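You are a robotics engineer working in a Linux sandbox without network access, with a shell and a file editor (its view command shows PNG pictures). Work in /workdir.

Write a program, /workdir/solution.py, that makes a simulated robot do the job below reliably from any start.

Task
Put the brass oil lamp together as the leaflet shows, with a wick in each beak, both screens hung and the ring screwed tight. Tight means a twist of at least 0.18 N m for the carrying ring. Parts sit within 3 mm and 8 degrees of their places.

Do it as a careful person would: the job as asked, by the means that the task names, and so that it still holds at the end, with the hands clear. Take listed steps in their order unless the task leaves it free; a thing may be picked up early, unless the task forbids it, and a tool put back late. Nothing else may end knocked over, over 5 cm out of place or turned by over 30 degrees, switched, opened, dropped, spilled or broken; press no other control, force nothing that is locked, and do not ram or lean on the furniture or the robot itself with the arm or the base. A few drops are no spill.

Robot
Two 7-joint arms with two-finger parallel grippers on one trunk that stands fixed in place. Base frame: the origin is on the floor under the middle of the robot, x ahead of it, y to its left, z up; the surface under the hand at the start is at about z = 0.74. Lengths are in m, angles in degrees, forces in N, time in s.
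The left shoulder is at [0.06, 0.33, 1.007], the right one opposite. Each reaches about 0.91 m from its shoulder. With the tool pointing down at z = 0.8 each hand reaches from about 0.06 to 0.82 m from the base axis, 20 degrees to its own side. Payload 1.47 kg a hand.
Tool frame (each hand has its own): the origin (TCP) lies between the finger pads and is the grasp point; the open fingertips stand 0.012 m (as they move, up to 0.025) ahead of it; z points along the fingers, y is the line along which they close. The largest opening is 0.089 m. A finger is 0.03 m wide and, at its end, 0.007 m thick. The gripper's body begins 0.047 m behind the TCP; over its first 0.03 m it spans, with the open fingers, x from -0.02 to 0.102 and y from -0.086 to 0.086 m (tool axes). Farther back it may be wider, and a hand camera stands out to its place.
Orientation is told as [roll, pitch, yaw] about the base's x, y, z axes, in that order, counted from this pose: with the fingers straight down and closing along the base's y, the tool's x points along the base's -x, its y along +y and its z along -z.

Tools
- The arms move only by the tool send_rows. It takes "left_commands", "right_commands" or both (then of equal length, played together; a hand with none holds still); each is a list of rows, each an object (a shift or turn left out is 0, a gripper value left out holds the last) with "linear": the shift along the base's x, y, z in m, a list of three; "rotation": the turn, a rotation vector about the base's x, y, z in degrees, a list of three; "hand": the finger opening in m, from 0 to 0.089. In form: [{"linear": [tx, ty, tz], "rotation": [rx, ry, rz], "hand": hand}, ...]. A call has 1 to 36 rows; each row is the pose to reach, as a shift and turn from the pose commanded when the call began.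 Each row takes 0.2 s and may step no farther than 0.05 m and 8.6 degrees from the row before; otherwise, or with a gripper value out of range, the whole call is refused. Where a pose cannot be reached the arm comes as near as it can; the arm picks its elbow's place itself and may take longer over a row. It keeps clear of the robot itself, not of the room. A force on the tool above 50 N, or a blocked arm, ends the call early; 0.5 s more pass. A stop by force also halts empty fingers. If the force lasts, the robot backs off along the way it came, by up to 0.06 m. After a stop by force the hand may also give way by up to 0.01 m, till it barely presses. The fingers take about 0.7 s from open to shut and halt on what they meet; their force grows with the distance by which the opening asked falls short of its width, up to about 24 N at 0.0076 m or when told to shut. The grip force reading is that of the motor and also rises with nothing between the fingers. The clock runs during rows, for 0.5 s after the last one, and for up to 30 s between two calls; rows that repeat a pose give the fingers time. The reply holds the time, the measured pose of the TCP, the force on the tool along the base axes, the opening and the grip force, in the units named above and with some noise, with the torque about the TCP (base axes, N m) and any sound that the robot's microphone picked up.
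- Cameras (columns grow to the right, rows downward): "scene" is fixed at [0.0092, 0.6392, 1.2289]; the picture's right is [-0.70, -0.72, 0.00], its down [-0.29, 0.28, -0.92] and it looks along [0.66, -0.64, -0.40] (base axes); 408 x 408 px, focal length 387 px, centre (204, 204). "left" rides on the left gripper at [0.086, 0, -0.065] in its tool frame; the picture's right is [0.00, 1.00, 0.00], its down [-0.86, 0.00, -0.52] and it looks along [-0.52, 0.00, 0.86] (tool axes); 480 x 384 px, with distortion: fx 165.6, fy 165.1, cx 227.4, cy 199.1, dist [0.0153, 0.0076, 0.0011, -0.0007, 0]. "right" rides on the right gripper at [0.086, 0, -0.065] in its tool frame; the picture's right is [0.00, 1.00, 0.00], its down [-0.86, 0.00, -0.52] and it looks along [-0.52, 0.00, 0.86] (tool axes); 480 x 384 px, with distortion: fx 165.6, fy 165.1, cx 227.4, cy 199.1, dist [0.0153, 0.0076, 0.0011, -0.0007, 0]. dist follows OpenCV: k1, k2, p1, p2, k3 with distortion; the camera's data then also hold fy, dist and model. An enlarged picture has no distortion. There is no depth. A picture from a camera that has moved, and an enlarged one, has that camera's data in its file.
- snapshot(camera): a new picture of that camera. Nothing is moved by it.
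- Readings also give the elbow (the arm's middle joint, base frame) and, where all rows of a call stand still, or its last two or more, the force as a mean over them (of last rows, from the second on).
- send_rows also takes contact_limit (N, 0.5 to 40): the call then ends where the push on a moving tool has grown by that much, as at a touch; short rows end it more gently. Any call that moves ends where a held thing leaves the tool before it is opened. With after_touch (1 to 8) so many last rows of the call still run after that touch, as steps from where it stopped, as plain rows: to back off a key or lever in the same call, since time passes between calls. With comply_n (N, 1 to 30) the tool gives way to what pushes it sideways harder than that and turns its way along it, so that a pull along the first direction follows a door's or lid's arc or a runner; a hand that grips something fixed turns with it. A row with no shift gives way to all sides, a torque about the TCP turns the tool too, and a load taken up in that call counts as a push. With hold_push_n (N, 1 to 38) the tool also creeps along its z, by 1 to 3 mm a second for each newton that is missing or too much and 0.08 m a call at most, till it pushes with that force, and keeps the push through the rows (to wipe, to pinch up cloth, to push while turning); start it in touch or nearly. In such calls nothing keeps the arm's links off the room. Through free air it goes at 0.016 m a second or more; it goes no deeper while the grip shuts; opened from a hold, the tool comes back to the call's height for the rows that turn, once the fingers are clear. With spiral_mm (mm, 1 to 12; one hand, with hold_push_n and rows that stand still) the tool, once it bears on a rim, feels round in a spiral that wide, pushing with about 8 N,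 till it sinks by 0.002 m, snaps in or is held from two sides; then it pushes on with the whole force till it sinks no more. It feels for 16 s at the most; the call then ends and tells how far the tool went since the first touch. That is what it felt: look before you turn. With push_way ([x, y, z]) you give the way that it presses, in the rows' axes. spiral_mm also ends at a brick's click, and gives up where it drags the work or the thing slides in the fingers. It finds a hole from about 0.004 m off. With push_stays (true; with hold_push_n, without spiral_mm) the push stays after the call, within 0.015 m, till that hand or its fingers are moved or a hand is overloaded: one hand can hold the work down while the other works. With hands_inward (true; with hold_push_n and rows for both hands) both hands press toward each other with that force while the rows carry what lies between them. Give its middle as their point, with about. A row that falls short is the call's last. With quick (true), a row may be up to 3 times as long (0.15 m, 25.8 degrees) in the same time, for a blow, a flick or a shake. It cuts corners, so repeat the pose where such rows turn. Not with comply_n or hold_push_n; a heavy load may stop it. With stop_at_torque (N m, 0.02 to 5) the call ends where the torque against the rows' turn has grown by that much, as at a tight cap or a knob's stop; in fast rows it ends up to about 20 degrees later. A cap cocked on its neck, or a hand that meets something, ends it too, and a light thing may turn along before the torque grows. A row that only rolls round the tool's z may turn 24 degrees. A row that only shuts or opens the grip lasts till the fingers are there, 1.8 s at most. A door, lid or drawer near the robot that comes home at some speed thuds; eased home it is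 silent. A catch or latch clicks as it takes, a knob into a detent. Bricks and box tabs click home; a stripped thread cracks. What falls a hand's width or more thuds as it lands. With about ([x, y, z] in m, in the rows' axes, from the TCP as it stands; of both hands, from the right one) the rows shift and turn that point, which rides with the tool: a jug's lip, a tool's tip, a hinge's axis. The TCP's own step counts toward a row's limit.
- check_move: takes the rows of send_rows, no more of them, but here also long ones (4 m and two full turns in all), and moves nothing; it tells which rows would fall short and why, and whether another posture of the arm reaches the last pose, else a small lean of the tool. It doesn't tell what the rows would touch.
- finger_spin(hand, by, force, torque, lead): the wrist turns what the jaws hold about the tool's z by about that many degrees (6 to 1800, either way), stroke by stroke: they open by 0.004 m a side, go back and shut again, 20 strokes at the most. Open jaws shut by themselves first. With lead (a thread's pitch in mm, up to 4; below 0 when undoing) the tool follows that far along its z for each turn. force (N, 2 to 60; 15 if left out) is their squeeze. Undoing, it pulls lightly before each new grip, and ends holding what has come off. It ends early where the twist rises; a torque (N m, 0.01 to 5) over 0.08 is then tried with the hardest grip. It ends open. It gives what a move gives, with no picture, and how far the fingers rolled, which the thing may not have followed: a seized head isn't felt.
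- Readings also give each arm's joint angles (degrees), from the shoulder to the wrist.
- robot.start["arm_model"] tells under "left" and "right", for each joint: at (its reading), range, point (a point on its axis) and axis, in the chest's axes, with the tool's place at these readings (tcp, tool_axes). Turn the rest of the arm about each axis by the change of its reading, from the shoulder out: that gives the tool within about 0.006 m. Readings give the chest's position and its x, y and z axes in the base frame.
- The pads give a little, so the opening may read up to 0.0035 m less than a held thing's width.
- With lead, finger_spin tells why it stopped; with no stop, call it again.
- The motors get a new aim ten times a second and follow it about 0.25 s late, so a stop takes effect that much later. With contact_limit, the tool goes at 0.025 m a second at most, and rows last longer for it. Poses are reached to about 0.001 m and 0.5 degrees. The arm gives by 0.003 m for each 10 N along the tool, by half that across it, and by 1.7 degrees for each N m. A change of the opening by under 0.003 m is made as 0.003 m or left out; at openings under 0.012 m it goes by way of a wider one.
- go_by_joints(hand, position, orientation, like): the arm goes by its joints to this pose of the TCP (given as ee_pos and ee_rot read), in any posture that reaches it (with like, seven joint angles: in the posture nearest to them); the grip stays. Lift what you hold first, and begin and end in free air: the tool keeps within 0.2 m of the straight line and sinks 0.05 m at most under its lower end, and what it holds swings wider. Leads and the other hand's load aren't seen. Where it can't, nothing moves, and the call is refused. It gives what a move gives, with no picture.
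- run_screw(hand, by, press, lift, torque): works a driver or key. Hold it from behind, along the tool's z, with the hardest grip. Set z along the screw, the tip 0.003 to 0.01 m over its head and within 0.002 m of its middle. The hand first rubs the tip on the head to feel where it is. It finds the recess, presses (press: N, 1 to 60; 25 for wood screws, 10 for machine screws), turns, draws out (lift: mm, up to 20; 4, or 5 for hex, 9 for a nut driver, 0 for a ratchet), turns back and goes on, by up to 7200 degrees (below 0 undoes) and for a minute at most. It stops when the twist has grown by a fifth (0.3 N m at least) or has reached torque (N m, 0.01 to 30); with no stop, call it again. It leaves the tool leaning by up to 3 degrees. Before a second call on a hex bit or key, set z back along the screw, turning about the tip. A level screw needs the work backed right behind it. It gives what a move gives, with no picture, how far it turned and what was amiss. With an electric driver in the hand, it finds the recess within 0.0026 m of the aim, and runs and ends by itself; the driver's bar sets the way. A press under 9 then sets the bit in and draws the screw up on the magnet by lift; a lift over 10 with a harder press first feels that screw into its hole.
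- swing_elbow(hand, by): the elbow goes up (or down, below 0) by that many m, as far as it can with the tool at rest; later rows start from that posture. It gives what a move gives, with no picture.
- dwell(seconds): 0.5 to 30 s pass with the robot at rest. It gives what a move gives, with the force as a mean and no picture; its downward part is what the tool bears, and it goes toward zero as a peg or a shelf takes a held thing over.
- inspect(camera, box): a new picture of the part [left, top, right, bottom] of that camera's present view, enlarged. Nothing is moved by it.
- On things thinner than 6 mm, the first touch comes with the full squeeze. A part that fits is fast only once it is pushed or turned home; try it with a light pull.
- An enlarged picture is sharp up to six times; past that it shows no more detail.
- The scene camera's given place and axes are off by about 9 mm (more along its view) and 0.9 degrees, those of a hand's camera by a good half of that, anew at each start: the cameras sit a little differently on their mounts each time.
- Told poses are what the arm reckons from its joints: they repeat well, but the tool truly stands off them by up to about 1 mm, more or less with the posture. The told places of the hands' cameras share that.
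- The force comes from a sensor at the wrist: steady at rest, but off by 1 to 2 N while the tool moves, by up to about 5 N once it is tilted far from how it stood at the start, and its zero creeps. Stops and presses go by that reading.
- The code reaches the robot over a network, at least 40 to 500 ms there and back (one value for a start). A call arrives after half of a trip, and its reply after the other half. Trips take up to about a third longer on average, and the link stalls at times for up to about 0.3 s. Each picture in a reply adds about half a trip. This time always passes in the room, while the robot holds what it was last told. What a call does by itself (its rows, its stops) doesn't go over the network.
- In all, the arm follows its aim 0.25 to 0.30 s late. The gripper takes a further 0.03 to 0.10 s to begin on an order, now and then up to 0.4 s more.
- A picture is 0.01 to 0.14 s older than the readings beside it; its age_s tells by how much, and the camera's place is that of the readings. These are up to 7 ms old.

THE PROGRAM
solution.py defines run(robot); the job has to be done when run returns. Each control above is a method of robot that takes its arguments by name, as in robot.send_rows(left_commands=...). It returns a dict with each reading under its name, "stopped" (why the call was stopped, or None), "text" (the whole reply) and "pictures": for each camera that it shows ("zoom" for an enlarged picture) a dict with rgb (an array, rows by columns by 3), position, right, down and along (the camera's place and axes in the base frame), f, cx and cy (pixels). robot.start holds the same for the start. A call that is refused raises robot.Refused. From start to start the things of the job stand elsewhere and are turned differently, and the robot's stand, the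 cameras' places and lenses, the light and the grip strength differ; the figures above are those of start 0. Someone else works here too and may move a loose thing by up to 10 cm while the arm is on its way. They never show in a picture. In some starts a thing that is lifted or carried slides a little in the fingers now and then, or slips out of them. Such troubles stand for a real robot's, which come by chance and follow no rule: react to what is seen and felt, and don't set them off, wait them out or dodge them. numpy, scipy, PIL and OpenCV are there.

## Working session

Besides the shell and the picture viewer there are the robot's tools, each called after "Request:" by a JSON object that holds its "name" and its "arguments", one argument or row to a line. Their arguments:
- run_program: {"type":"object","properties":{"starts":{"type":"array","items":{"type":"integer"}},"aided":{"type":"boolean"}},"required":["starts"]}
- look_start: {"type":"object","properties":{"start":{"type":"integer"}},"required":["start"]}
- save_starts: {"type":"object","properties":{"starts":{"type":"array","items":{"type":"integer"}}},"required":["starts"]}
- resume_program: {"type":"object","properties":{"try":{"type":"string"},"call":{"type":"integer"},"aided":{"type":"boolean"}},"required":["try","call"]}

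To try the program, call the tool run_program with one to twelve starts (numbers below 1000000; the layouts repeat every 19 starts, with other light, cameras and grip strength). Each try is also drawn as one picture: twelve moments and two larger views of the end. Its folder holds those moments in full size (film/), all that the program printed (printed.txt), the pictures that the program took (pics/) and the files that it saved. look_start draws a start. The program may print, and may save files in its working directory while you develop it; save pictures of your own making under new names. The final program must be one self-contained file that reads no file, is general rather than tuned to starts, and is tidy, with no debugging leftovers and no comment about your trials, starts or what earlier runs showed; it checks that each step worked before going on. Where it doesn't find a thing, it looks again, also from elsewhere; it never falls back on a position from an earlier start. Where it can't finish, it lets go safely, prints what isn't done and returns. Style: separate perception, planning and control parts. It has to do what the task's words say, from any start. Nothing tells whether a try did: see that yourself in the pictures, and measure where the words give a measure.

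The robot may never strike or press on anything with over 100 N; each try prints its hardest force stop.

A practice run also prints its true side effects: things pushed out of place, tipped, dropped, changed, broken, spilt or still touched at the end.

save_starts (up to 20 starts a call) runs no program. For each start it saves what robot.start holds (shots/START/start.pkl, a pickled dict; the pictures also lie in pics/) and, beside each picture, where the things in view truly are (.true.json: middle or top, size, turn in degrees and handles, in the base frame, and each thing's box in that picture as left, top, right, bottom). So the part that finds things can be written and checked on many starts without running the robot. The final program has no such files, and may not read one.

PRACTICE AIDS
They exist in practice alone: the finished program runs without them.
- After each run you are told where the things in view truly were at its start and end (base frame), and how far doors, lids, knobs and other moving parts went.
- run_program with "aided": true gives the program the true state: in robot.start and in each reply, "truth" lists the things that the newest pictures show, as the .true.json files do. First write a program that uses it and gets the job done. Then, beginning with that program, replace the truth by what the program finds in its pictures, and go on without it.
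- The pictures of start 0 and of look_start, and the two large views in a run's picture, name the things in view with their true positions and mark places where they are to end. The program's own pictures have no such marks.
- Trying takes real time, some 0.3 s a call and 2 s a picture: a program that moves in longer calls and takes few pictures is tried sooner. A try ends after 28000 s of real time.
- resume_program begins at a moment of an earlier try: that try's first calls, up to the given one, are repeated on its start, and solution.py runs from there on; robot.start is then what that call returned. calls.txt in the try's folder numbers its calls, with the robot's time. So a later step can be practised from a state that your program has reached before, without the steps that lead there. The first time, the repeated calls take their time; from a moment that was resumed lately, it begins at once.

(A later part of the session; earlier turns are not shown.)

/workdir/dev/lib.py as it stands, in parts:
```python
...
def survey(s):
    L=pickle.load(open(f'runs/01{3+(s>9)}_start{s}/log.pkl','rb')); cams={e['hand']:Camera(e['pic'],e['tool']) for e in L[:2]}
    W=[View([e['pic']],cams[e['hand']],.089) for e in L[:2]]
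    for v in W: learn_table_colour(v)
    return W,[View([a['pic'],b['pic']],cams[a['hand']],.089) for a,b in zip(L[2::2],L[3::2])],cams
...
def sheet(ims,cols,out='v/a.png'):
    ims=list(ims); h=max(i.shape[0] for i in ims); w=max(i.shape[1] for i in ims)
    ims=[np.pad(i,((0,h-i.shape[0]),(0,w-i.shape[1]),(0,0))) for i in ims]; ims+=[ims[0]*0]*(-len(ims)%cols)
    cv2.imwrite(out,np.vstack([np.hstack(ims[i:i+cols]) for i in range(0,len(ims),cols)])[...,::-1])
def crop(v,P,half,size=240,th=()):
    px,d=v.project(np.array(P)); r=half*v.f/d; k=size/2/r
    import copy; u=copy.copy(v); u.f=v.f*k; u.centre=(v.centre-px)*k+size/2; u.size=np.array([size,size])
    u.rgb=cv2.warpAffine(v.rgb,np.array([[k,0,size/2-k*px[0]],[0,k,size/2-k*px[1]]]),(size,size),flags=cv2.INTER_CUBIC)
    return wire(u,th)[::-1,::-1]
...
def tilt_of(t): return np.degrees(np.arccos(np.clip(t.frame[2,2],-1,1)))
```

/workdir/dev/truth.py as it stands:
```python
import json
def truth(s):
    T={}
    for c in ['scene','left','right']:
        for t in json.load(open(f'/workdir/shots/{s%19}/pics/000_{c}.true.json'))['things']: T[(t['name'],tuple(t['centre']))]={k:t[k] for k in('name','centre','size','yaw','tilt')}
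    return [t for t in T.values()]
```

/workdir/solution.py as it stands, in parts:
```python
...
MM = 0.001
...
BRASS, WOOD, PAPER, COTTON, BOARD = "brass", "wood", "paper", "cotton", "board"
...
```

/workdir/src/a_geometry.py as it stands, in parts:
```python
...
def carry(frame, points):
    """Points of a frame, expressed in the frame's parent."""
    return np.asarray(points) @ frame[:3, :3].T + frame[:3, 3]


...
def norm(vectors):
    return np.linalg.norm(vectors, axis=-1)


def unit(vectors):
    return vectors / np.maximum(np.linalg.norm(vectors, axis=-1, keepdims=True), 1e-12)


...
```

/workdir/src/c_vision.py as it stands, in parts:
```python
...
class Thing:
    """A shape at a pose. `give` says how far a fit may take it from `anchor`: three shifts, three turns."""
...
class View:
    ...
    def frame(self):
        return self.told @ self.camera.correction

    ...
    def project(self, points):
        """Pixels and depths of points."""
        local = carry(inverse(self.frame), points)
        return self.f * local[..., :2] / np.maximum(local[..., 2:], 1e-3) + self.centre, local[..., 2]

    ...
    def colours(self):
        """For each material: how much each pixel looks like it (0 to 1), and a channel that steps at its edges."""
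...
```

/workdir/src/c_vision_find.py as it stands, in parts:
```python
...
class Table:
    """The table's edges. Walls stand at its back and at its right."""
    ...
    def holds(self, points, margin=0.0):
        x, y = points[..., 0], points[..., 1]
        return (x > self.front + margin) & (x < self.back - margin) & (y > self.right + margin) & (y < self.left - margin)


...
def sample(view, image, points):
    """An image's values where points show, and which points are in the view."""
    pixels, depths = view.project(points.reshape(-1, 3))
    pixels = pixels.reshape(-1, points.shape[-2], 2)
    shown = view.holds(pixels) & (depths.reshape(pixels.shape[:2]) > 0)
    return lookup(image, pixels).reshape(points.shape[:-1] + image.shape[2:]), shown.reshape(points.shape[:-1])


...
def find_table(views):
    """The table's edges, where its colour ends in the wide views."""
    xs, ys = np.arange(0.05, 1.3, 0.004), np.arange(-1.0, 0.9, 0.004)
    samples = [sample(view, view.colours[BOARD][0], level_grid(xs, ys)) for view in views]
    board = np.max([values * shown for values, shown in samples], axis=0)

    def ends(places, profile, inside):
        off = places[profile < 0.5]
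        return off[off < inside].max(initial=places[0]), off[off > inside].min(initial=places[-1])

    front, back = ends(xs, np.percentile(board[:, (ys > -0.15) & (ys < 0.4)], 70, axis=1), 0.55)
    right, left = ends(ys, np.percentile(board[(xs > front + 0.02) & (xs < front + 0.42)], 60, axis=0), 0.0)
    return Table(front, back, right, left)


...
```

```bash
cd /workdir && cat src/d_kinematics.py dev/xbot.py dev/e1.py dev/xb.sh
```

```text
# ======================================================================================
# Planning: the arms' kinematics and the robot's shape
# ======================================================================================


class Chain:
    """Kinematics of one arm. Joint angles come in stacks, one posture a row."""

    def __init__(self, model, chest):
        self.zero = np.radians(model["at"])
        self.low, self.high = np.radians(model["range"]).T
        self.points = carry(chest, model["point"])
        self.axes = unit(np.array(model["axis"], float) @ chest[:3, :3].T)
        tool_axes = Rotation.from_matrix(np.array(model["tool_axes"]).T).as_matrix()
        self.tool = chest @ pose(model["tcp"], tool_axes)
        self.skews = np.cross(np.eye(3), self.axes[:, None])
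        self.shoulder = self.points[0]
        self.sense = np.sign(self.axes[0, 2])

    def forward(self, q):
        """The tool's poses, and the points and directions of the joints' axes."""
        change = (np.atleast_2d(q) - self.zero)[..., None, None]
        turns = np.eye(3) + np.sin(change) * self.skews + (1 - np.cos(change)) * (self.skews @ self.skews)
        count = len(turns)
        points, axes = np.empty((2, count, 7, 3))
        turn, place, previous = np.tile(np.eye(3), (count, 1, 1)), self.points[0], self.points[0]
        for i in range(7):
            place = place + turn @ (self.points[i] - previous)
            points[:, i], axes[:, i], previous = place, turn @ self.axes[i], self.points[i]
            turn = turn @ turns[:, i]
        tools = np.tile(np.eye(4), (count, 1, 1))
        tools[:, :3, :3] = turn @ self.tool[:3, :3]
        tools[:, :3, 3] = place + turn @ (self.tool[:3, 3] - previous)
        return tools, points, axes

    def track(self, q, goals, rounds=3):
        """Least joint motion towards the goals, as the robot follows rows. Also tells which arrived."""
        q = np.array(np.atleast_2d(q), float)
        for done in range(rounds + 1):
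            tools, points, axes = self.forward(q)
            error = np.hstack([goals[:, :3, 3] - tools[:, :3, 3], 0.3 * turn_between(tools, goals)])
            if done == rounds or norm(error).max() < 0.1 * MM:
                break
            rates = np.concatenate([np.cross(axes, tools[:, None, :3, 3] - points), 0.3 * axes], axis=2)
            gram = np.swapaxes(rates, 1, 2) @ rates + 2e-5 * np.eye(6)
            step = (rates @ np.linalg.solve(gram, error[..., None]))[..., 0]
            q += step * np.minimum(1, 0.45 / np.maximum(abs(step).max(axis=1, keepdims=True), 1e-9))
        return q, norm(error) < 0.5 * MM

    def postures(self, goals):
        """Elbow-up postures that reach the goals, with the index of the goal that each reaches."""
        goals = np.asarray(goals)
        swivels = np.radians([(0, 10), (40, 30), (-40, 30), (40, -30), (-40, -30), (75, 45), (-75, 45)])
        index = np.repeat(np.arange(len(goals)), len(swivels))
        goals, (swivel, lean) = goals[index], np.tile(swivels, (len(goals), 1)).T
        wrist = goals[:, :3, 3] - 0.25 * goals[:, :3, 2] - self.shoulder
        q = np.tile(np.radians([0, 0, 0, 100, 0, 70, 0]), (len(goals), 1))
        q[:, 0] = self.sense * np.arctan2(wrist[:, 1], wrist[:, 0]) + swivel
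        q[:, 1], q[:, 2] = lean, -swivel
        for _ in range(2):
            tools, _, axes = self.forward(q)
            q[:, 6] += np.sum(turn_between(tools, goals) * axes[:, 6], axis=1)
        q, arrived = self.track(q, goals, rounds=16)
        q[:, 6] = wrap(q[:, 6])
        keep = arrived & (self.slack(q) > 0)
        return q[keep], index[keep]

    def slack(self, q):
        """How far postures are from the joints' ends, a stretched elbow and a straight or folded wrist."""
        low = np.maximum(self.low + 5 * DEG, np.radians([-180, -100, -180, 36, -135, 6, -180]))
        high = np.minimum(self.high - 5 * DEG, np.radians([180, 100, 180, 169, 135, 168, 180]))
        return np.minimum(q - low, high - q).min(axis=-1)

    def spheres(self, q):
        """Spheres (x, y, z, radius) that cover the arm from its shoulder to its flange."""
        tools, points, axes = self.forward(q)
        shoulder, upper, elbow, wrist, hub = (points[:, i] for i in (0, 2, 3, 4, 6))
        forearm = wrist - 0.17 * axes[:, 4] * np.sign(np.sum(axes[:, 4] * (wrist - elbow), axis=1))[:, None]
        flange = tools[:, :3, 3] - 0.17 * tools[:, :3, 2]
        spheres = []
        for a, b, radii in ((shoulder, upper, (0.105, 0.095, 0.07, 0.07)), (elbow, forearm, (0.092, 0.088, 0.07)),
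                            (forearm, wrist, (0.055, 0.055, 0.06, 0.068)), (wrist, hub, (0.068, 0.052, 0.052)),
                            (hub, flange, (0.052, 0.047, 0.047))):
            for i, radius in enumerate(radii):
                spheres.append(np.c_[a + (b - a) * i / (len(radii) - 1), np.full(len(a), radius)])
        return tools, np.stack(spheres, axis=1)

    def column(self):
        return np.array([[*(self.shoulder - drop * Z), 0.07] for drop in (0.08, 0.14, 0.2, 0.26)])


def fingertip(opening):
    """How far the fingertips stand ahead of the tool's origin."""
    return np.sqrt(0.055 ** 2 - (opening / 2 - 0.009) ** 2) - 0.0302


def hand_boxes(opening):
    """The gripper as boxes in the tool's frame: their poses and half sizes. The pads come first."""
    half, tip = opening / 2 / MM, fingertip(opening) / MM
    finger = [(16, half, half + 7, tip - 41, tip), (9, half + 7, half + 14, tip - 45, tip - 6),
              (14, half + 2, half + 24, tip - 62, tip - 41), (8, half + 18, half + 47, tip - 98, tip - 54),
              (14, 13 + max(half - 11, 0) / 2, half + 14, -50, tip - 50)]
    spans = [((-x, x), sorted((side * y0, side * y1)), (z0, z1)) for x, y0, y1, z0, z1 in finger for side in (1, -1)]
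    spans += [((-23, 23), (-51, 51), (-62, -47)), ((-28, 28), (-51, 51), (-90, -62)),
              ((-36, 36), (-50, 50), (-150, -90)), ((-56, -28), (-17, 17), (-116, -79))]
    spans = np.array(spans) * MM
    poses = [pose(middle) for middle in spans.mean(axis=2)]
    poses += [pose((0.088, 0, -0.079)) @ spin(Y, -31 * DEG), pose((0.056, 0, -0.103)) @ spin(Y, -33 * DEG)]
    halves = np.vstack([np.diff(spans)[..., 0] / 2, (0.015, 0.015, 0.015), (0.028, 0.007, 0.005)])
    return np.array(poses), halves


HAND_SPHERES = np.array([(0, 0, -0.115, 0.065), (0, 0.04, -0.06, 0.05), (0, -0.04, -0.06, 0.05), (0, 0.035, -0.005, 0.035),
                         (0, -0.035, -0.005, 0.035), (0.088, 0, -0.079, 0.028), (0.055, 0, -0.1, 0.025)])


def hand_spheres(tools):
    centres = np.einsum("nij,kj->nki", tools[:, :3, :3], HAND_SPHERES[:, :3]) + tools[:, None, :3, 3]
    return np.concatenate([centres, np.tile(HAND_SPHERES[:, 3:], (len(tools), 1, 1))], axis=2)


class Space:
    """The room as one arm meets it. Gaps are distances to the nearest obstacle, counted up to AMPLE."""

    AMPLE = 0.03

    def __init__(self, chain, table, things, other_arm):
        self.chain, self.table, self.other_arm = chain, table, other_arm
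        self.things = things.astype(np.float32)
        cells = np.unique(np.round(things[:, :3] / 0.025), axis=0, return_index=True)[1]
        self.coarse = np.vstack([things[cells] + (0, 0, 0, 0.012), other_arm])

    def room_gap(self, points):
        walls = np.minimum(points[..., 1] - self.table.right, self.table.back - points[..., 0]) - 0.012
        return np.minimum(points[..., 2] - self.table.top, walls)

    def hand_gap(self, tools, boxes):
        """The gap between the gripper's boxes and the things, the table and the walls, for each tool pose."""
        poses, halves = boxes
        corners = np.concatenate([carry(frame, CORNERS * half) for frame, half in zip(poses, halves)])
        low, high = corners.min(axis=0) - self.AMPLE, corners.max(axis=0) + self.AMPLE
        gaps = self.room_gap(corners @ np.swapaxes(tools[:, :3, :3], 1, 2) + tools[:, None, :3, 3]).min(axis=1)
        gaps = np.minimum(gaps, self.AMPLE)
        turns = np.concatenate(poses[:, :3, :3], axis=1).astype(np.float32)
        shifts = np.einsum("bi,bij->bj", poses[:, :3, 3], poses[:, :3, :3]).astype(np.float32)
        middles = tools[:, :3, 3]
        near = np.all((self.things[:, :3] > middles.min(axis=0) - 0.2) & (self.things[:, :3] < middles.max(axis=0) + 0.2), axis=1)
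        things = self.things[near]
        for i in np.flatnonzero(gaps > -0.005):
            local = (things[:, :3] - middles[i].astype(np.float32)) @ tools[i, :3, :3].astype(np.float32)
            inside = np.all((local > low) & (local < high), axis=1)
            if inside.any():
                beyond = abs((local[inside] @ turns).reshape(-1, len(poses), 3) - shifts) - halves.astype(np.float32)
                reach = np.sqrt((np.maximum(beyond, 0) ** 2).sum(axis=2).min(axis=1))
                gaps[i] = min(gaps[i], (reach - things[inside, 3]).min())
        return gaps

    def arm_gap(self, q):
        """The gap between the arm's links and everything else, the robot included, for each posture."""
        tools, links = self.chain.spheres(q)
        hand = hand_spheres(tools)
        own = np.concatenate([links[:, :4], np.tile(self.chain.column(), (len(links), 1, 1))], axis=1)
        gaps = [(self.room_gap(links[..., :3]) - links[..., 3]).min(axis=1), sphere_gap(links[:, 2:], self.coarse),
                sphere_gap(hand, self.other_arm) - 0.01, sphere_gap(links, self.other_arm) - 0.01,
                sphere_gap(np.concatenate([hand, links[:, 10:]], axis=1), own) + 0.02,
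                sphere_gap(hand[:, 5:], links[:, 5:10]) + 0.01]
        return np.minimum(np.min(gaps, axis=0), self.AMPLE)


def sphere_gap(a, b):
    """The least gap between two sets of spheres, for each set of the stack a."""
    squares = (a[..., :3] ** 2).sum(-1)[..., None] + (b[..., :3] ** 2).sum(-1)[..., None, :]
    distances = np.sqrt(np.maximum(squares - 2 * a[..., :3] @ np.swapaxes(b[..., :3], -1, -2), 0))
    return (distances - a[..., 3:] - b[..., None, :, 3]).min(axis=(1, 2))


def joint_way(a, b, stride=2.5 * DEG):
    """Postures along the straight way in joint space; the outer joints move the hand less."""
    count = int(np.max(abs(b - a) * (1, 1, 0.8, 0.8, 0.5, 0.5, 0.3)) / stride) + 2
    return np.linspace(a, b, count)


def effort(a, b):
    return norm((b - a) * (1, 1, 0.8, 0.8, 0.5, 0.5, 0.35))


def plan_travel(space, start, goal, boxes):
    """Postures that lead from start to goal by straight joint moves through free space, or None."""
    chain = space.chain
    ends = np.array([start, goal])
    tools = chain.forward(ends)[0]
    hand_ends, arm_ends = space.hand_gap(tools, boxes), space.arm_gap(ends)

    def free(a, b):
        way = joint_way(a, b)
        way_tools = chain.forward(way)[0]
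        apart = norm(way_tools[:, None, :3, 3] - tools[:, :3, 3])
        need = np.minimum((hand_ends - 0.002 + 0.25 * apart).min(axis=1), 0.025)
        return (np.all(space.arm_gap(way) > min(arm_ends.min() - 0.004, 0.005))
                and np.all(space.hand_gap(way_tools, boxes) > need))

    if free(start, goal):
        return [goal]
    seeds = np.array([start, goal, (2 * start + goal) / 3, (start + 2 * goal) / 3])
    seed_tools = chain.forward(seeds)[0]
    nodes, random = [start, goal], np.random.default_rng(0)
    for height in (0.12, 0.2, 0.28, 0.36):
        for pull in (0, 0.12):
            lifted = seed_tools.copy()
            lifted[:, 2, 3] = np.maximum(lifted[:, 2, 3], space.table.top + height)
            lifted[:, :3, 3] -= pull * unit((lifted[:, :3, 3] - chain.shoulder) * (1, 1, 0))
            nodes.extend(chain.track(seeds, lifted, rounds=8)[0])
    upright = np.radians([0, -10, 0, 100, 0, 85, 0]) + seeds * (1, 0, 1, 0, 0, 0, 1)
    nodes.extend(upright)
    nodes.extend(upright[random.integers(4, size=40)] + random.normal(size=(40, 7)) * 0.35)
    nodes = np.array(nodes)
    usable = (chain.slack(nodes) > -3 * DEG) & (space.arm_gap(nodes) > 0.005)
    usable &= space.hand_gap(chain.forward(nodes)[0], boxes) > 0.02
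    nodes = np.vstack([ends, nodes[2:][usable[2:]]])
    costs, proven = effort(nodes[:, None], nodes) + 0.25, set()
    for _ in range(150):
        route = cheapest_route(costs)
        if route is None:
            return None
        for leg in zip(route, route[1:]):
            if leg not in proven and not free(*nodes[list(leg)]):
                costs[leg] = costs[leg[::-1]] = np.inf
                break
            proven.add(leg)
        else:
            return list(nodes[route[1:]])
    return None


def cheapest_route(costs):
    """The cheapest sequence of nodes from node 0 to node 1, or None."""
    before = shortest_path(costs, indices=0, return_predecessors=True)[1]
    route = [1]
    while route[0] > 0:
        route.insert(0, int(before[route[0]]))
    return route if route[0] == 0 else None

import pickle,time
np.set_printoptions(precision=4,suppress=True,linewidth=200)
class Tab:
    def __init__(s,**k): s.__dict__.update(k)
MOUNT=np.eye(4); MOUNT[:3,3]=(.0862,0,-.0642); MOUNT[:3,:3]=np.array([[0,1,0],[-.856,0,-.517],[-.517,0,.856]]).T
MOUNT[:3,:3]=Rotation.from_matrix(MOUNT[:3,:3]).as_matrix()
def cam_pose(target,dist,az,el,off=0):
    d=np.array([np.cos(el)*np.cos(az),np.cos(el)*np.sin(az),-np.sin(el)])
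    T=spin(Z,az)@spin(Y,el+off-58.87*DEG)@TOOL_DOWN
    return pose(np.array(target)-d*dist-T[:3,:3]@MOUNT[:3,3])@T
class XBot:
    def __init__(s,robot):
        s.r=robot; s.last=robot.start; s.log=[]
        s.ch={h:Chain(robot.start['arm_model'][h],pose(robot.start['chest position'])) for h in('left','right')}
        s.cmd={h:s.tool(h) for h in s.ch}; s.open={h:.089 for h in s.ch}; s.truth=[]; s.skip=None
    def world(s,truth):
        s.truth=truth
        ws=[t for t in truth if t['name']=='wick stand'][0]['centre']
        s.table=Tab(top=.74,right=round((ws[1]-.35)/.05)*.05,back=round((ws[0]-.022)/.05)*.05-.06+.72)
    def find(s,name): return [np.array(t['centre']) for t in s.truth if t['name']==name]
    def space(s,h):
        P=[]
        for t in s.truth:
            if t['name']==s.skip: continue
            c=np.array(t['centre']); z=np.array(t['size'])/2
            if t['name']=='lamp foot':
                P+=[[c[0],c[1],k,.005] for k in np.arange(.74,.947,.004)]; c=c*(1,1,0)+(0,0,.755); z=np.array([.06,.06,.012])
            if t['tilt']: z=np.array([.03,.03,.015]) if t['name']!='wick holder' else np.array([.017,.017,.008]); c=c+(0,0,.008)
            g=np.stack(np.meshgrid(*[np.linspace(-a,a,int(a/.004)+2) for a in z]),-1).reshape(-1,3)
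            P+=np.c_[carry(pose(c)@spin(Z,t['yaw']*DEG),g),np.full(len(g),.002)].tolist()
        P+=[[s.table.back-.27+.55*k,y,.74+k,.02] for k in np.arange(0,.27,.02) for y in s.table.right+np.arange(.04,.58,.02)]
        o='left' if h=='right' else 'right'
        T,L=s.ch[o].spheres(s.q(o))
        return Space(s.ch[h],s.table,np.array(P),np.vstack([L[0],hand_spheres(T)[0],s.ch[o].column()]))
    def q(s,h): return np.radians(s.last[h+'_joint angles'])
    def tool(s,h): return tool_pose(s.last[h+'_ee_pos'],s.last[h+'_ee_rot'])
    def go(s,h,goals,need=.008):
        sp=s.space(h); c=s.ch[h]; B=hand_boxes(s.open[h]); goals=np.array(goals).reshape(-1,4,4)
        q,i=c.postures(goals); q2,ok=c.track(np.tile(s.q(h),(len(goals),1)),goals,16); ok&=c.slack(q2)>0
        q=np.vstack([q,q2[ok]]); i=np.r_[i,np.flatnonzero(ok)]
        if not len(q): print('unreachable',goals[0][:3,3]); return False
        hg=sp.hand_gap(goals,B)[i]; ag=sp.arm_gap(q)
        cost=effort(s.q(h),q)*.5+abs(q[:,4])*.5+np.maximum(0,.4-c.slack(q))*3+(.03-ag)*30+i*.3
        for k in [k for k in np.argsort(cost) if hg[k]>need and ag[k]>0][:3]:
            way=plan_travel(sp,s.q(h),q[k],B)
            if way is None: continue
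            for w in way:
                T=c.forward(w)[0][0]
                try: s.last=s.r.go_by_joints(hand=h,position=T[:3,3].tolist(),orientation=tool_angles(T).tolist(),like=np.degrees(w).tolist())
                except s.r.Refused as e: print('REFUSED',e,np.degrees(s.q(h)),np.degrees(w)); break
                s.cmd[h]=T
                if s.last['stopped'] or abs(s.q(h)-w).max()>.3: print('GO',s.last['stopped'],np.degrees(s.q(h)-w),np.degrees(w))
            else: return True
        print('no way',goals[0][:3,3],hg.max(),ag.max()); return False
    def line(s,h,T=None,hand=None,step=.03,ang=8,hold=0,**kw):
        a=s.cmd[h]; T=a if T is None else T
        W=straight_way(a,T,step,ang*DEG)+[T]*hold
        rows=[dict(linear=(w[:3,3]-a[:3,3]).tolist(),rotation=np.degrees(turn_between(a,w)).tolist(),**({} if hand is None else {'hand':hand})) for w in W]
        s.last=s.r.send_rows(**{h+'_commands':rows},**kw); s.cmd[h]=T
        if hand is not None: s.open[h]=hand
        if s.last['stopped'] or norm(s.tool(h)[:3,3]-T[:3,3])>.003: print('LINE',s.last['stopped'],s.tool(h)[:3,3]-T[:3,3]); s.cmd[h]=s.tool(h)
        return s.last
    def shot(s,h,box,name=None):
        r=s.r.inspect(camera=h,box=[int(round(b)) for b in box]); z=r['pictures']['zoom']
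        s.log.append(dict(name=name,hand=h,pic=z,tool=s.tool(h),gap=s.last[h+'_finger_gap'],q=s.q(h),truth=r.get('truth'),box=box))
        if name: cv2.imwrite(name+'.png',z['rgb'][::-1,::-1,::-1])
    def zoom(s,h,P,half,name=None,cam=None):
        q=carry(inverse(s.tool(h)@MOUNT),P); u=227.4+165.6*q[0]/q[2]; v=199.1+165.1*q[1]/q[2]
        w=max(half/q[2]*165.6*1.25,40); hh=w*.8
        u=np.clip(u,w,480-w); v=np.clip(v,hh,384-hh)
        s.shot(h,[u-w,v-hh,u+w,v+hh],name)
    def view(s,h,name,P,half,d,az,el,spread=(0,)):
        if s.go(h,[cam_pose(P,d,(az+k)*DEG,el*DEG) for k in spread]): s.zoom(h,P,half,name)
    def save(s): pickle.dump(s.log,open('log.pkl','wb'))
def run(robot):
    b=XBot(robot); T=robot.start['truth']
    b.truth=[]; b.table=Tab(top=.74,right=min(-.55,robot.start['right_elbow'][1]-.12),back=.9)
    for h in('left','right'):
        U=b.cmd[h].copy(); U[2,3]=max(U[2,3],1.09); b.line(h,U)
    b.go('left',[tool_pose([.40,.25,1.12],[0,0,y]) for y in(0,10)])
    b.go('right',[tool_pose([.40,-.25,1.12],[0,0,y]) for y in(0,-10)])
    b.shot('left',[0,0,480,384]); b.shot('right',[0,0,480,384])
    U={}
    for t in T+b.log[0]['truth']+b.log[1]['truth']: U[t['name'],tuple(t['centre'])]=t
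    b.world([t for t in U.values() if t['name']!='leaflet'])
    x0=b.table.back-.72; y0=b.table.right
    b.go('right',tool_pose([.3,-.36,1.12],[0,0,0]))
    for h,y,s in(('left',y0+.86,1),('right',y0+.38,-1)):
        for x,dy0,yaw,el in((x0+.02,0,0,58),(x0+.14,-.07,10,50),(x0+.47,-.03,170,66),(x0+.30,.03,180,59)):
            G=[]
            for dy in (0,10,20):
              for back in(0,.04,.08):
                T=spin(Z,s*(yaw+dy)*DEG)@spin(Y,(el-58.87)*DEG)@TOOL_DOWN
                G.append(pose(np.array([x-back,y+s*dy0,1.125])-T[:3,:3]@MOUNT[:3,3])@T)
            if b.go(h,G):
                b.shot(h,[32,70,232,230]); b.shot(h,[222,70,422,230])
        b.go(h,tool_pose([.32,s*.4,1.1],[0,0,180]))
    b.save()
#!/bin/bash
# xb.sh experiment start
(cat src/a_geometry.py src/b_shapes.py src/d_kinematics.py dev/xbot.py; python3 -c "
exec(open('dev/truth.py').read()); print('TR=',truth($2))"; cat dev/$1.py) > solution.py
```

```bash
cd /workdir && cat dev/lib.py dev/tfind.py
```

```text
import pickle,re,time,sys,glob,os
os.chdir('/workdir')
for f in sorted(glob.glob('src/*.py')): exec(compile(open(f).read(),f,'exec'))
np.set_printoptions(precision=2,suppress=True,linewidth=200)
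exec(open('dev/truth.py').read())
def survey(s):
    L=pickle.load(open(f'runs/01{3+(s>9)}_start{s}/log.pkl','rb')); cams={e['hand']:Camera(e['pic'],e['tool']) for e in L[:2]}
    W=[View([e['pic']],cams[e['hand']],.089) for e in L[:2]]
    for v in W: learn_table_colour(v)
    return W,[View([a['pic'],b['pic']],cams[a['hand']],.089) for a,b in zip(L[2::2],L[3::2])],cams
def overlay(v,things,scene=None,reach=3,flip=True,scale=1):
    im=cv2.resize(v.rgb,None,fx=scale,fy=scale,interpolation=cv2.INTER_CUBIC)
    for t in things:
        e=trace(t,v,*surroundings(t,v,scene or things),spacing=3)
        if e is None: continue
        seek(e,v,t.shape.colour,reach)
        for p,o,w in zip(e.pixels,e.offsets,e.weights):
            q=np.round((p+.5)*scale-.5).astype(int); im[q[1]:q[1]+scale,q[0]:q[0]+scale]=(0,255,0) if w>.5 and abs(o)<1.5 else (255,0,255)
    return im[::-1,::-1] if flip else im
def wire(v,th,K=1,im=None):
    im=cv2.resize(v.rgb,None,fx=K,fy=K,interpolation=cv2.INTER_CUBIC) if im is None else im
    for t in th:
        if not v.may_show(t): continue
        px,hs=v.hulls(t.shape,t.frame); px=(px+.5)*K-.5
        for h in hs.values(): cv2.polylines(im,[np.round(np.clip(px[h],-1e4,1e4)*8).astype(np.int32)],True,(0,255,255),1,cv2.LINE_AA,3)
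    return im
def sheet(ims,cols,out='v/a.png'):
    ims=list(ims); h=max(i.shape[0] for i in ims); w=max(i.shape[1] for i in ims)
    ims=[np.pad(i,((0,h-i.shape[0]),(0,w-i.shape[1]),(0,0))) for i in ims]; ims+=[ims[0]*0]*(-len(ims)%cols)
    cv2.imwrite(out,np.vstack([np.hstack(ims[i:i+cols]) for i in range(0,len(ims),cols)])[...,::-1])
def crop(v,P,half,size=240,th=()):
    px,d=v.project(np.array(P)); r=half*v.f/d; k=size/2/r
    import copy; u=copy.copy(v); u.f=v.f*k; u.centre=(v.centre-px)*k+size/2; u.size=np.array([size,size])
    u.rgb=cv2.warpAffine(v.rgb,np.array([[k,0,size/2-k*px[0]],[0,k,size/2-k*px[1]]]),(size,size),flags=cv2.INTER_CUBIC)
    return wire(u,th)[::-1,::-1]
KIND={'lamp foot':FOOT,'lamp baluster':BALUSTER,'drip dish':DISH,'brass bead':BEAD,'oil font':FONT,'wick holder':WICK,'domed cover':COVER,'screen arm':ARM,'wick stand':STAND,'screen rest':REST,'carrying ring':RING,'lamp screen':SCREEN}
def tilt_of(t): return np.degrees(np.arccos(np.clip(t.frame[2,2],-1,1)))
exec(open('/workdir/dev/lib.py').read())
for s in map(int,sys.argv[1:]):
    t0=time.time(); W,V,cams=survey(s); table=find_table(W); leaf=find_leaflet(W+V,table); t1=time.time()
    calibrate(V,[leaf],table); t2=time.time()
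    th=find_things([k for k,n in STOCK.items() for _ in range(n)],V,[leaf],table); t3=time.time()
    fit(th,V,th+[leaf],(2,1.5,1,1),list(cams.values())); leaf=find_leaflet(W+V,table)
    msg=''; worst=0
    for t in truth(s):
        if t['name']=='leaflet': msg+=f" leaflet {(carry(leaf.frame,(.0965,0,0))[:2]-t['centre'][:2])*1000}"; continue
        c=[a for a in th if a.shape is KIND[t['name']]]
        if not c: msg+=f" MISSING {t['name']}"; continue
        a=min(c,key=lambda a:norm(a.middle-t['centre'])); d=norm(a.middle-t['centre'])*1000; dt=tilt_of(a)-t['tilt']
        if d>2.5 or abs(dt)>4: msg+=f" [{t['name']} {d:.1f}mm tilt {tilt_of(a):.0f}/{t['tilt']}]"
        else: worst=max(worst,d)
    print(s,f'T {table.front:.3f} {table.back:.3f} {table.right:.3f} {table.left:.3f} leaf {leaf.frame[:2,3]} {np.degrees(heading(leaf.frame[:2,0])):.0f} t={t1-t0:.0f},{t2-t1:.0f},{t3-t2:.0f} n={len(th)} worst {worst:.1f} minmerit {min(merit(a,V) for a in th):.2f}',msg,flush=True)
    pickle.dump(dict(table=vars(table),things=[(a.shape.name,a.frame) for a in th+[leaf]],corr={h:c.correction for h,c in cams.items()}),open(f'dev/scene{s}.pkl','wb'))
```

```bash
cd /workdir && cat dev/truth.py show.py mont.py dev/e2.py; ls shots/0 shots/0/pics; python3 -c "
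exec(open('dev/truth.py').read())
for t in truth(9): print(t)"
```

```text
import json
def truth(s):
    T={}
    for c in ['scene','left','right']:
        for t in json.load(open(f'/workdir/shots/{s%19}/pics/000_{c}.true.json'))['things']: T[(t['name'],tuple(t['centre']))]={k:t[k] for k in('name','centre','size','yaw','tilt')}
    return [t for t in T.values()]
import json,sys
for s in range(19):
    T={}
    for c in ['scene','left','right']:
        for t in json.load(open(f'shots/{s}/pics/000_{c}.true.json'))['things']:
            T[(t['name'],tuple(t['centre']))]=t
    print('== start',s,len(T))
    for k in sorted(T):
        t=T[k]; print('  ',t['name'],t['centre'],t['size'],t['yaw'],t['tilt'],{a:b for a,b in t.items() if a not in('name','centre','size','yaw','tilt','foot_top_z','box')} or '')
import sys
from PIL import Image
def mont(files,out,cols,scale=1):
    ims=[Image.open(f).convert('RGB') for f in files]
    ims=[i.resize((int(i.width*scale),int(i.height*scale)),Image.LANCZOS) for i in ims]
    w=max(i.width for i in ims);h=max(i.height for i in ims)
    rows=(len(ims)+cols-1)//cols
    M=Image.new('RGB',(w*cols,h*rows))
    for k,i in enumerate(ims): M.paste(i,((k%cols)*w,(k//cols)*h))
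    M.save(out)
if __name__=='__main__':
    mont(sys.argv[4:],sys.argv[1],int(sys.argv[2]),float(sys.argv[3]))
def run(robot):
    b=XBot(robot); b.world([t for t in TR if t['name']!='leaflet'])
    other={'left':'right','right':'left'}; sg={'left':1,'right':-1}
    for h in b.ch:
        for x,yaw,el in((.3,0,58),(.6,170,66)):
            T=spin(Z,sg[h]*yaw*DEG)@spin(Y,(el-58.87)*DEG)@TOOL_DOWN
            if b.go(h,pose(np.array([x,sg[h]*.2,1.125])-T[:3,:3]@MOUNT[:3,3])@T): b.shot(h,[27,70,227,230]); b.shot(h,[227,70,427,230])
        b.go(h,tool_pose([.32,sg[h]*.35,1.1],[0,0,180]))
    def job(h,name,near,yaws,tipz,width,opn,off=(0,0)):
        o=other[h]; b.skip=name; P=min(b.find(name),key=lambda c:norm(c[:2]-near))
        b.line(h,hand=opn)
        for k in range(2):
            if not b.go(h,[tool_pose([P[0]+off[0],P[1]+off[1],.86],[0,0,y]) for y in yaws]): return
            b.zoom(h,P,.08); Q=[np.array(t['centre']) for t in b.log[-1]['truth'] if t['name']==name]
            Q=min(Q,key=lambda c:norm(c[:2]-near)) if Q else P
            if norm(Q-P)<.003: break
            print('moved',name,P,Q); P=Q
        up=b.cmd[h].copy(); G=up.copy(); G[2,3]=.74+tipz-0*MM+fingertip(width)
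        f0=np.array(robot.dwell(seconds=1)[h+'_ft_force'])
        b.line(h,G,step=.02); r=b.line(h,hand=0.); print(name,'gap',r[h+'_finger_gap'],r[h+'_grip_force'],r[h+'_ft_force'],r[h+'_ee_pos'],G[:3,3]); b.open[h]=width
        b.line(h,up); r=robot.dwell(seconds=1); print('   weight',np.array(r[h+'_ft_force'])-f0,r[h+'_finger_gap'])
        b.shot(h,[227-62,256-50,227+62,256+50],name.split()[1]+'_own')
        C=np.array([.45,0,1.05]); s=sg[h]
        b.go(h,[tool_pose(C,[0,0,y]) for y in(0,180)]); T0=b.cmd[h].copy(); M=C-(fingertip(width)-.01)*Z*1
        if b.go(o,[cam_pose(M,.245,(s*90+k)*DEG,5*DEG) for k in(-30,-15,0,-45)] if s>0 else [cam_pose(M,.245,(s*90+k)*DEG,5*DEG) for k in(30,15,0,45)],need=.0):
            cam=(b.cmd[o]@MOUNT)[:3,3]; d=unit((cam-C)*(1,1,0)); rad=.03 if width<.05 and name not in('drip dish','screen arm') else .06
            az=np.degrees(heading(d)); k0=wrap(az-tool_angles(T0)[2],180)
            for i,(k,tl) in enumerate(((k0,0),(k0-np.sign(k0)*90,0),(k0-np.sign(k0)*90,35),(k0,60))):
                T=twist(np.r_[0,0,0,np.cross(-Z,d)*tl*DEG],M)@twist([0,0,0,0,0,k*DEG],C)@T0
                b.line(h,T); b.zoom(o,M,rad,name.split()[1]+str(i))
            b.line(h,T0)
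            b.go(o,tool_pose([.32,sg[o]*.35,1.1],[0,0,180]),need=0)
        b.go(h,up); b.line(h,raised(G,.0005),step=.02); b.line(h,hand=opn); b.line(h,up); b.skip=None
        b.go(h,tool_pose([.32,sg[h]*.35,1.1],[0,0,180]))
    job('right','lamp screen',(.461,-.295),(93.5,-86.5),.003,.048,.065,(.0007,.0034))
    job('right','carrying ring',(.35,-.348),(91,-89),.0015,.041,.055,(0,.007))
    job('left','lamp baluster',(.389,.017),(0,180),.008,.034,.05)
    job('left','drip dish',(.347,.248),(0,180),.009,.02,.04)
    job('left','oil font',(.339,.436),(-112+45+90,-112+45-90),.02,.054,.07)
    job('left','domed cover',(.626,.225),(0,180),.017,.02,.04)
    job('right','screen arm',(.371,-.224),(90,-90),.004,.021,.04)
    b.save()
shots/0:
pics
start.pkl

shots/0/pics:
000_left.json
000_left.png
000_left.true.json
000_right.json
000_right.png
000_right.true.json
000_scene.json
000_scene.png
000_scene.true.json
{'name': 'lamp foot', 'centre': [0.451, -0.079, 0.844], 'size': [0.124, 0.124, 0.209], 'yaw': -31.0, 'tilt': 0}
{'name': 'lamp baluster', 'centre': [0.351, 0.138, 0.759], 'size': [0.034, 0.034, 0.038], 'yaw': 35.0, 'tilt': 0}
{'name': 'drip dish', 'centre': [0.748, -0.094, 0.75], 'size': [0.12, 0.12, 0.02], 'yaw': -134.0, 'tilt': 0}
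{'name': 'brass bead', 'centre': [0.371, 0.035, 0.75], 'size': [0.027, 0.027, 0.02], 'yaw': -91.0, 'tilt': 0}
{'name': 'oil font', 'centre': [0.546, 0.298, 0.755], 'size': [0.116, 0.116, 0.03], 'yaw': -90.0, 'tilt': 0}
{'name': 'wick holder', 'centre': [0.407, -0.258, 0.757], 'size': [0.015, 0.015, 0.034], 'yaw': -74.0, 'tilt': 0}
{'name': 'wick holder', 'centre': [0.382, -0.211, 0.757], 'size': [0.015, 0.015, 0.034], 'yaw': 137.0, 'tilt': 0}
{'name': 'wick holder', 'centre': [0.618, -0.192, 0.757], 'size': [0.015, 0.015, 0.034], 'yaw': -86.0, 'tilt': 0}
{'name': 'wick holder', 'centre': [0.523, -0.424, 0.757], 'size': [0.015, 0.015, 0.034], 'yaw': -51.0, 'tilt': 0}
{'name': 'domed cover', 'centre': [0.597, 0.011, 0.753], 'size': [0.054, 0.054, 0.026], 'yaw': -111.0, 'tilt': 0}
{'name': 'screen arm', 'centre': [0.523, -0.29, 0.751], 'size': [0.159, 0.021, 0.022], 'yaw': 93.0, 'tilt': 0}
{'name': 'lamp screen', 'centre': [0.651, -0.248, 0.759], 'size': [0.019, 0.048, 0.068], 'yaw': 171.0, 'tilt': 75}
{'name': 'lamp screen', 'centre': [0.462, -0.56, 0.746], 'size': [0.019, 0.048, 0.068], 'yaw': 102.0, 'tilt': 67}
{'name': 'carrying ring', 'centre': [0.563, -0.52, 0.748], 'size': [0.045, 0.024, 0.059], 'yaw': 106.0, 'tilt': 100}
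{'name': 'wick stand', 'centre': [0.372, -0.4, 0.753], 'size': [0.19, 0.05, 0.026], 'yaw': -90.0, 'tilt': 0}
{'name': 'screen rest', 'centre': [0.6, -0.295, 0.772], 'size': [0.14, 0.07, 0.064], 'yaw': -99.0, 'tilt': 0}
```

```bash
cd /workdir && export OMP_NUM_THREADS=1 OPENBLAS_NUM_THREADS=1; (python3 dev/tfind.py 3 7 8 9 10 11 12 > /tmp/a.txt 2>&1 &  python3 dev/tfind.py 13 14 15 16 17 18 > /tmp/b.txt 2>&1; wait); cat /tmp/a.txt /tmp/b.txt
```

```text
3 T 0.350 1.046 -0.192 0.448 leaf [ 0.78 -0.08] 6 t=1,1,17 n=7 worst 2.1 minmerit 0.62  MISSING oil font MISSING wick holder MISSING wick holder MISSING wick holder MISSING wick holder [lamp screen 16.2mm tilt 113/67] [lamp screen 271.0mm tilt 113/133] MISSING carrying ring MISSING wick stand MISSING screen rest
7 T 0.342 1.066 -0.616 0.592 leaf [ 0.79 -0.37] 7 t=1,2,13 n=16 worst 1.5 minmerit 0.66 
8 T 0.390 1.094 -0.704 0.500 leaf [ 0.83 -0.48] -10 t=1,3,13 n=16 worst 1.6 minmerit 0.58 
9 T 0.294 0.990 -0.752 0.460 leaf [ 0.73 -0.4 ] -7 t=1,4,12 n=16 worst 2.0 minmerit 0.60 
10 T 0.246 0.958 -0.656 0.544 leaf [ 0.7  -0.37] 1 t=1,2,9 n=16 worst 1.6 minmerit 0.65 
11 T 0.338 1.046 -0.708 0.500 leaf [ 0.77 -0.4 ] -14 t=1,2,15 n=16 worst 1.6 minmerit 0.61  [lamp screen 17.0mm tilt 68/67]
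12 T 0.246 0.942 -0.696 0.496 leaf [ 0.7  -0.45] 7 t=1,4,11 n=16 worst 2.5 minmerit 0.61  [oil font 3.4mm tilt 0/0] [lamp screen 17.2mm tilt 113/67] leaflet [-0.12  1.69]
13 T 0.334 1.054 -0.648 0.552 leaf [ 0.81 -0.35] -4 t=1,6,20 n=16 worst 2.2 minmerit 0.25  [lamp screen 16.7mm tilt 113/67] [lamp screen 16.0mm tilt 47/133]
14 T 0.382 1.086 -0.656 0.560 leaf [ 0.86 -0.24] 2 t=1,3,12 n=16 worst 2.3 minmerit 0.52  [wick holder 126.9mm tilt 0/0] [lamp screen 16.8mm tilt 114/67] [carrying ring 2.6mm tilt 100/100]
15 T 0.246 0.934 -0.700 0.508 leaf [ 0.67 -0.43] 2 t=1,3,16 n=16 worst 1.8 minmerit 0.53  [wick holder 154.4mm tilt 0/0] [lamp screen 16.2mm tilt 46/133]
16 T 0.342 1.062 -0.700 0.504 leaf [ 0.83 -0.33] 1 t=1,5,12 n=16 worst 2.4 minmerit 0.60  [lamp screen 16.7mm tilt 47/133]
17 T 0.342 1.038 -0.752 0.452 leaf [ 0.83 -0.43] 0 t=1,3,14 n=16 worst 2.5 minmerit 0.59  [wick holder 3.4mm tilt 0/0] [screen arm 3.8mm tilt 0/0] [lamp screen 2.6mm tilt 68/67] [carrying ring 2.8mm tilt 100/100]
18 T 0.350 1.046 -0.736 0.448 leaf [ 0.77 -0.45] 1 t=1,3,13 n=16 worst 1.7 minmerit 0.61  [oil font 3.6mm tilt 0/0] [lamp screen 17.3mm tilt 111/70]
```

View /workdir/start0/pics/000_scene.png

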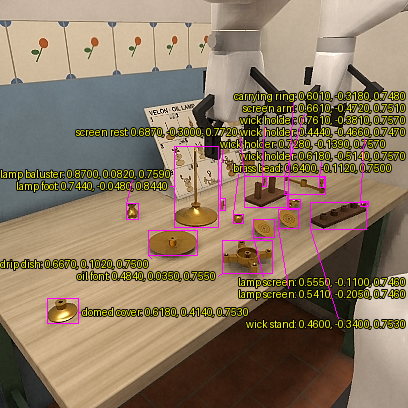

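```bash
cd /workdir && cat > dev/t4.py <<'E'
exec(open('/workdir/dev/lib.py').read())
ims=[]
for s in (3,13):
    W,V,cams=survey(s)
    for v in W: ims+=[v.rgb[::-1,::-1],np.dstack([v.colours[k][0] for k in(BRASS,BOARD,PAPER)])[::-1,::-1].__mul__(255).astype(np.uint8)]
    print([c.table_colour for c in cams.values()])
sheet([cv2.resize(i,None,fx=.75,fy=.75,interpolation=cv2.INTER_AREA) for i in ims],4)
E
python3 dev/t4.py
```

```text
[array([173.41, 151.  , 117.12]), array([166.15, 142.  , 107.27])]
[array([203.13, 173.  , 135.78]), array([192.22, 163.  , 127.12])]
```

View /workdir/v/a.png

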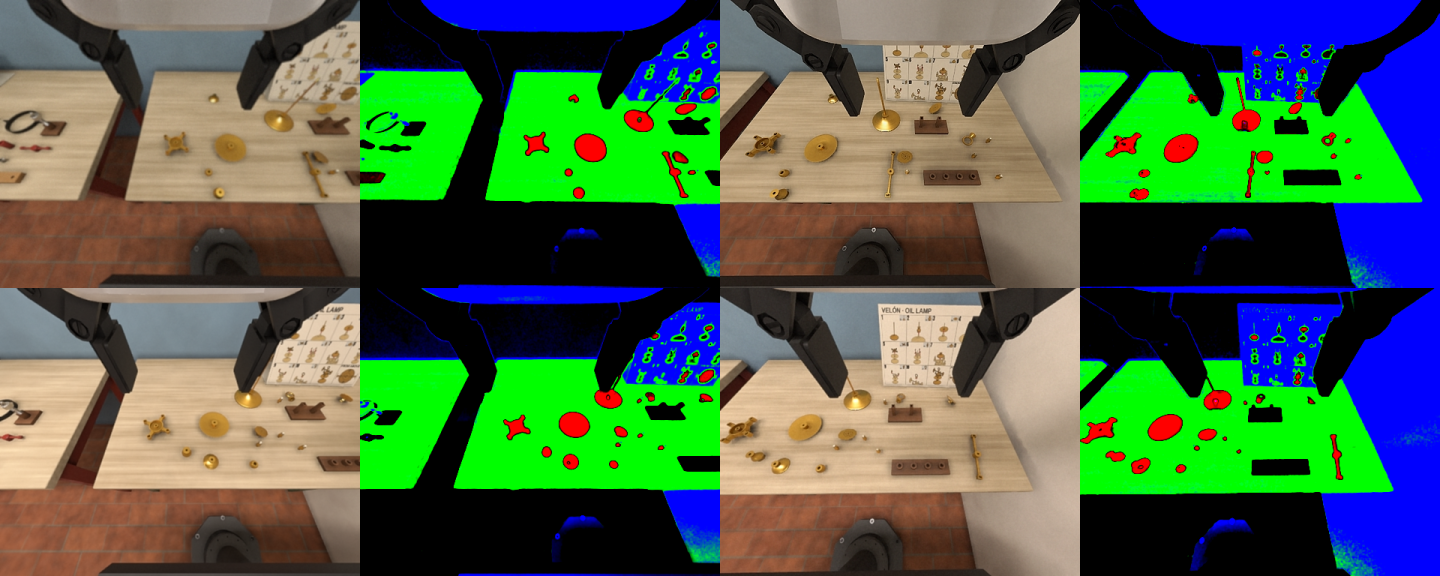

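```bash
cd /workdir && python3 - <<'E'
import re
p='src/c_vision_find.py'; s=open(p).read()
s=s.replace("""    board = np.max([values * shown for values, shown in samples], axis=0)
""","""    board = cv2.morphologyEx(np.max([values * shown for values, shown in samples], axis=0), cv2.MORPH_CLOSE, np.ones((7, 7)))
""").replace("(xs < front + 0.42)], 60, axis=0)","(xs < front + 0.42)], 80, axis=0)")
open(p,'w').write(s)
E
cat >> dev/lib.py <<'E'
NAMED={s.name:s for s in (*STOCK,LEAFLET)}
def saved(s):
    W,V,cams=survey(s); d=pickle.load(open(f'dev/scene{s}.pkl','rb'))
    for h,c in cams.items(): c.correction=d['corr'][h]
    return V,[Thing(NAMED[n],f) for n,f in d['things']],Table(**d['table'])
E
cat > dev/t4.py <<'E'
exec(open('/workdir/dev/lib.py').read())
ims=[]
for s in (11,12,13,15):
    V,th,tab=saved(s)
    for t in th:
        if t.shape is SCREEN:
            vs=sorted([v for v in V if v.holds(v.project(t.middle)[0],10)],key=lambda v:v.project(t.middle)[1])[:4]
            row=[crop(v,t.middle,.045,170) for v in vs]; row+=[row[0]*0]*(4-len(row)); ims+=row
            print(s,t.middle,tilt_of(t),t.frame[2,0],[ (a['centre'],a['tilt']) for a in truth(s) if a['name']=='lamp screen' and norm(t.middle-a['centre'])<.03])
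sheet(ims,8)
E
python3 dev/t4.py
```

```text
11 [ 0.5  -0.17  0.76] 67.5148778589343 -0.9239501011955726 [([0.511, -0.167, 0.746], 67)]
11 [ 0.52 -0.24  0.76] 90.70633509122402 -0.923989133794031 [([0.523, -0.242, 0.758], 90)]
12 [ 0.28 -0.11  0.76] 112.74640286358189 -0.922225052272896 [([0.29, -0.106, 0.746], 67)]
12 [ 0.45 -0.27  0.75] 90.49716797003852 -0.9998299591555995 [([0.452, -0.269, 0.749], 90)]
13 [ 0.55 -0.04  0.76] 113.1690790773233 -0.9193370575494753 [([0.542, -0.033, 0.746], 67)]
13 [ 0.71 -0.46  0.77] 47.3779224235899 -0.7355733501449727 [([0.703, -0.447, 0.758], 133)]
15 [ 0.51 -0.53  0.75] 67.09481991488008 0.9211263372955609 [([0.513, -0.525, 0.746], 67)]
15 [ 0.6  -0.12  0.77] 46.49813637688943 -0.725302093224465 [([0.591, -0.117, 0.758], 133)]
```

View /workdir/v/a.png

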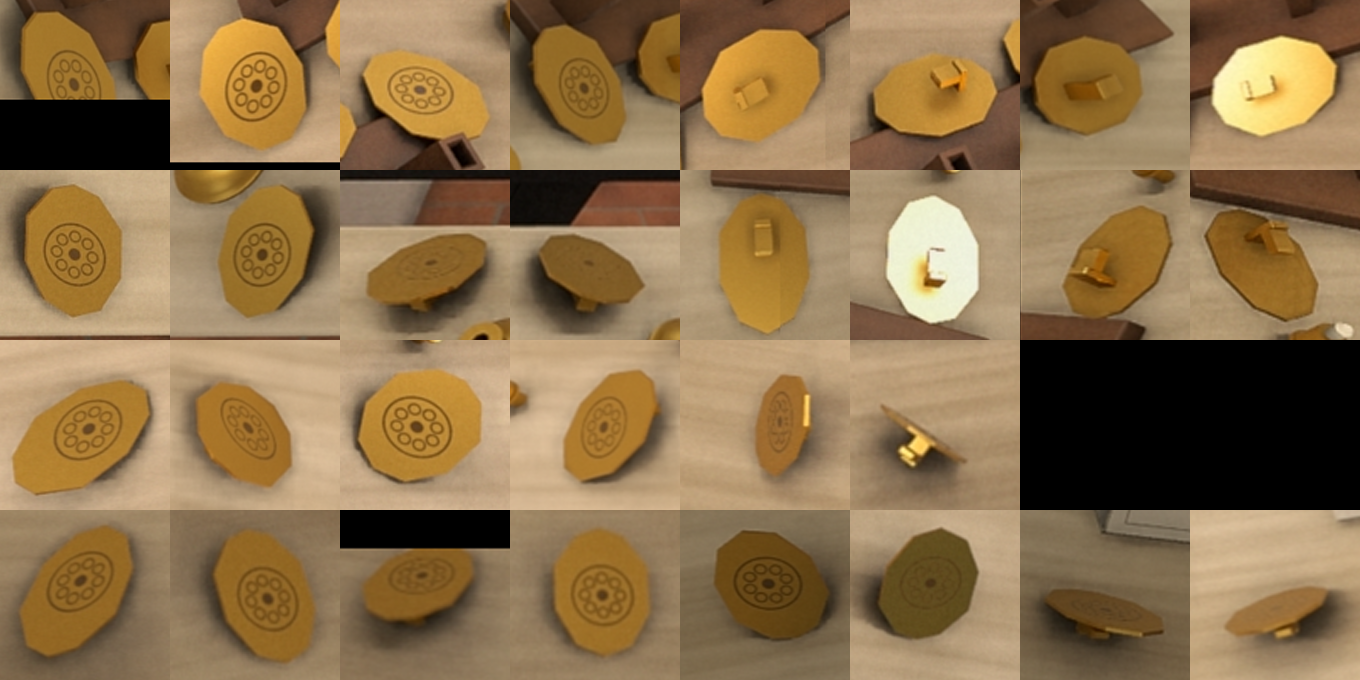

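```bash
cd /workdir && cat > dev/t4.py <<'E'
exec(open('/workdir/dev/lib.py').read())
ims=[]
for s in (7,8,9,10,15):
    V,th,tab=saved(s)
    for t in th:
        if t.shape is SCREEN and t.frame[2,0]>0:
            vs=sorted([v for v in V if v.holds(v.project(t.middle)[0],30)],key=lambda v:-unit(v.frame[:3,3]-t.middle)@t.frame[:3,0]/v.project(t.middle)[1])[:1]
            g=np.stack(np.broadcast_arrays(0,np.arange(-30,30.1,.2)[None]*MM,np.arange(36,-36.1,-.2)[:,None]*MM),-1)
            for v in vs:
                im=sample(v,v.rgb,carry(t.frame,g))[0]; ims.append(im); print(s,tilt_of(t))
m=np.mean([i.astype(float) for i in ims],0).astype(np.uint8)
for k in range(-30,31,10): m[180+k*5,:8]=0; m[:8,150+k*5]=0
sheet(ims[:7]+[m],4)
g=m[...,1].astype(float); print(np.c_[np.arange(36,-36.1,-.2),g[:,148:153].mean(1)][110:300:3].T); print(g[200:205].mean(0)[60:240:3])
E
python3 dev/t4.py
```

```text
7 66.97491980086018
7 67.49782206187216
8 67.23583455292165
8 67.22777263733721
9 67.49597899705788
10 67.46135373311576
10 133.7124649069928
15 67.09481991488008
[[ 14.   13.4  12.8  12.2  11.6  11.   10.4   9.8   9.2   8.6   8.    7.4   6.8   6.2   5.6   5.    4.4   3.8   3.2   2.6   2.    1.4   0.8   0.2  -0.4  -1.   -1.6  -2.2  -2.8  -3.4  -4.   -4.6
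   -5.2  -5.8  -6.4  -7.   -7.6  -8.2  -8.8  -9.4 -10.  -10.6 -11.2 -11.8 -12.4 -13.  -13.6 -14.2 -14.8 -15.4 -16.  -16.6 -17.2 -17.8 -18.4 -19.  -19.6 -20.2 -20.8 -21.4 -22.  -22.6 -23.2 -23.8]
 [133.  114.6 103.8 122.  141.2 144.4 137.6 120.4 108.6 119.2 137.4 143.8 144.6 145.  143.  133.4 113.6 111.8 128.4 143.6 146.  142.4 126.6 101.6  83.8  80.2  81.2  82.   82.   81.   79.4  82.8
   98.6 123.8 141.4 145.  142.4 131.8 113.8 112.6 128.  142.6 146.  146.  145.4 140.  123.6 109.8 115.2 136.6 144.2 140.8 124.2 103.8 109.4 130.6 144.2 145.  145.  145.  145.  144.2 144.  144. ]]
[141.6 142.8 141.6 133.  110.4 103.  119.4 137.2 142.6 140.6 130.8 115.4 107.4 113.4 120.4 123.4 122.6 117.8 111.8 116.2 128.6 139.4 143.2 143.4 142.2 137.  120.6 101.6  87.8  82.8  81.2  82.   85.6
  92.  106.2 125.6 139.2 145.2 145.6 144.8 140.4 127.  113.8 113.6 118.2 125.2 125.8 122.4 114.4 113.8 122.  135.8 144.  145.2 135.2 115.4 108.  119.6 138.8 146.2]
```

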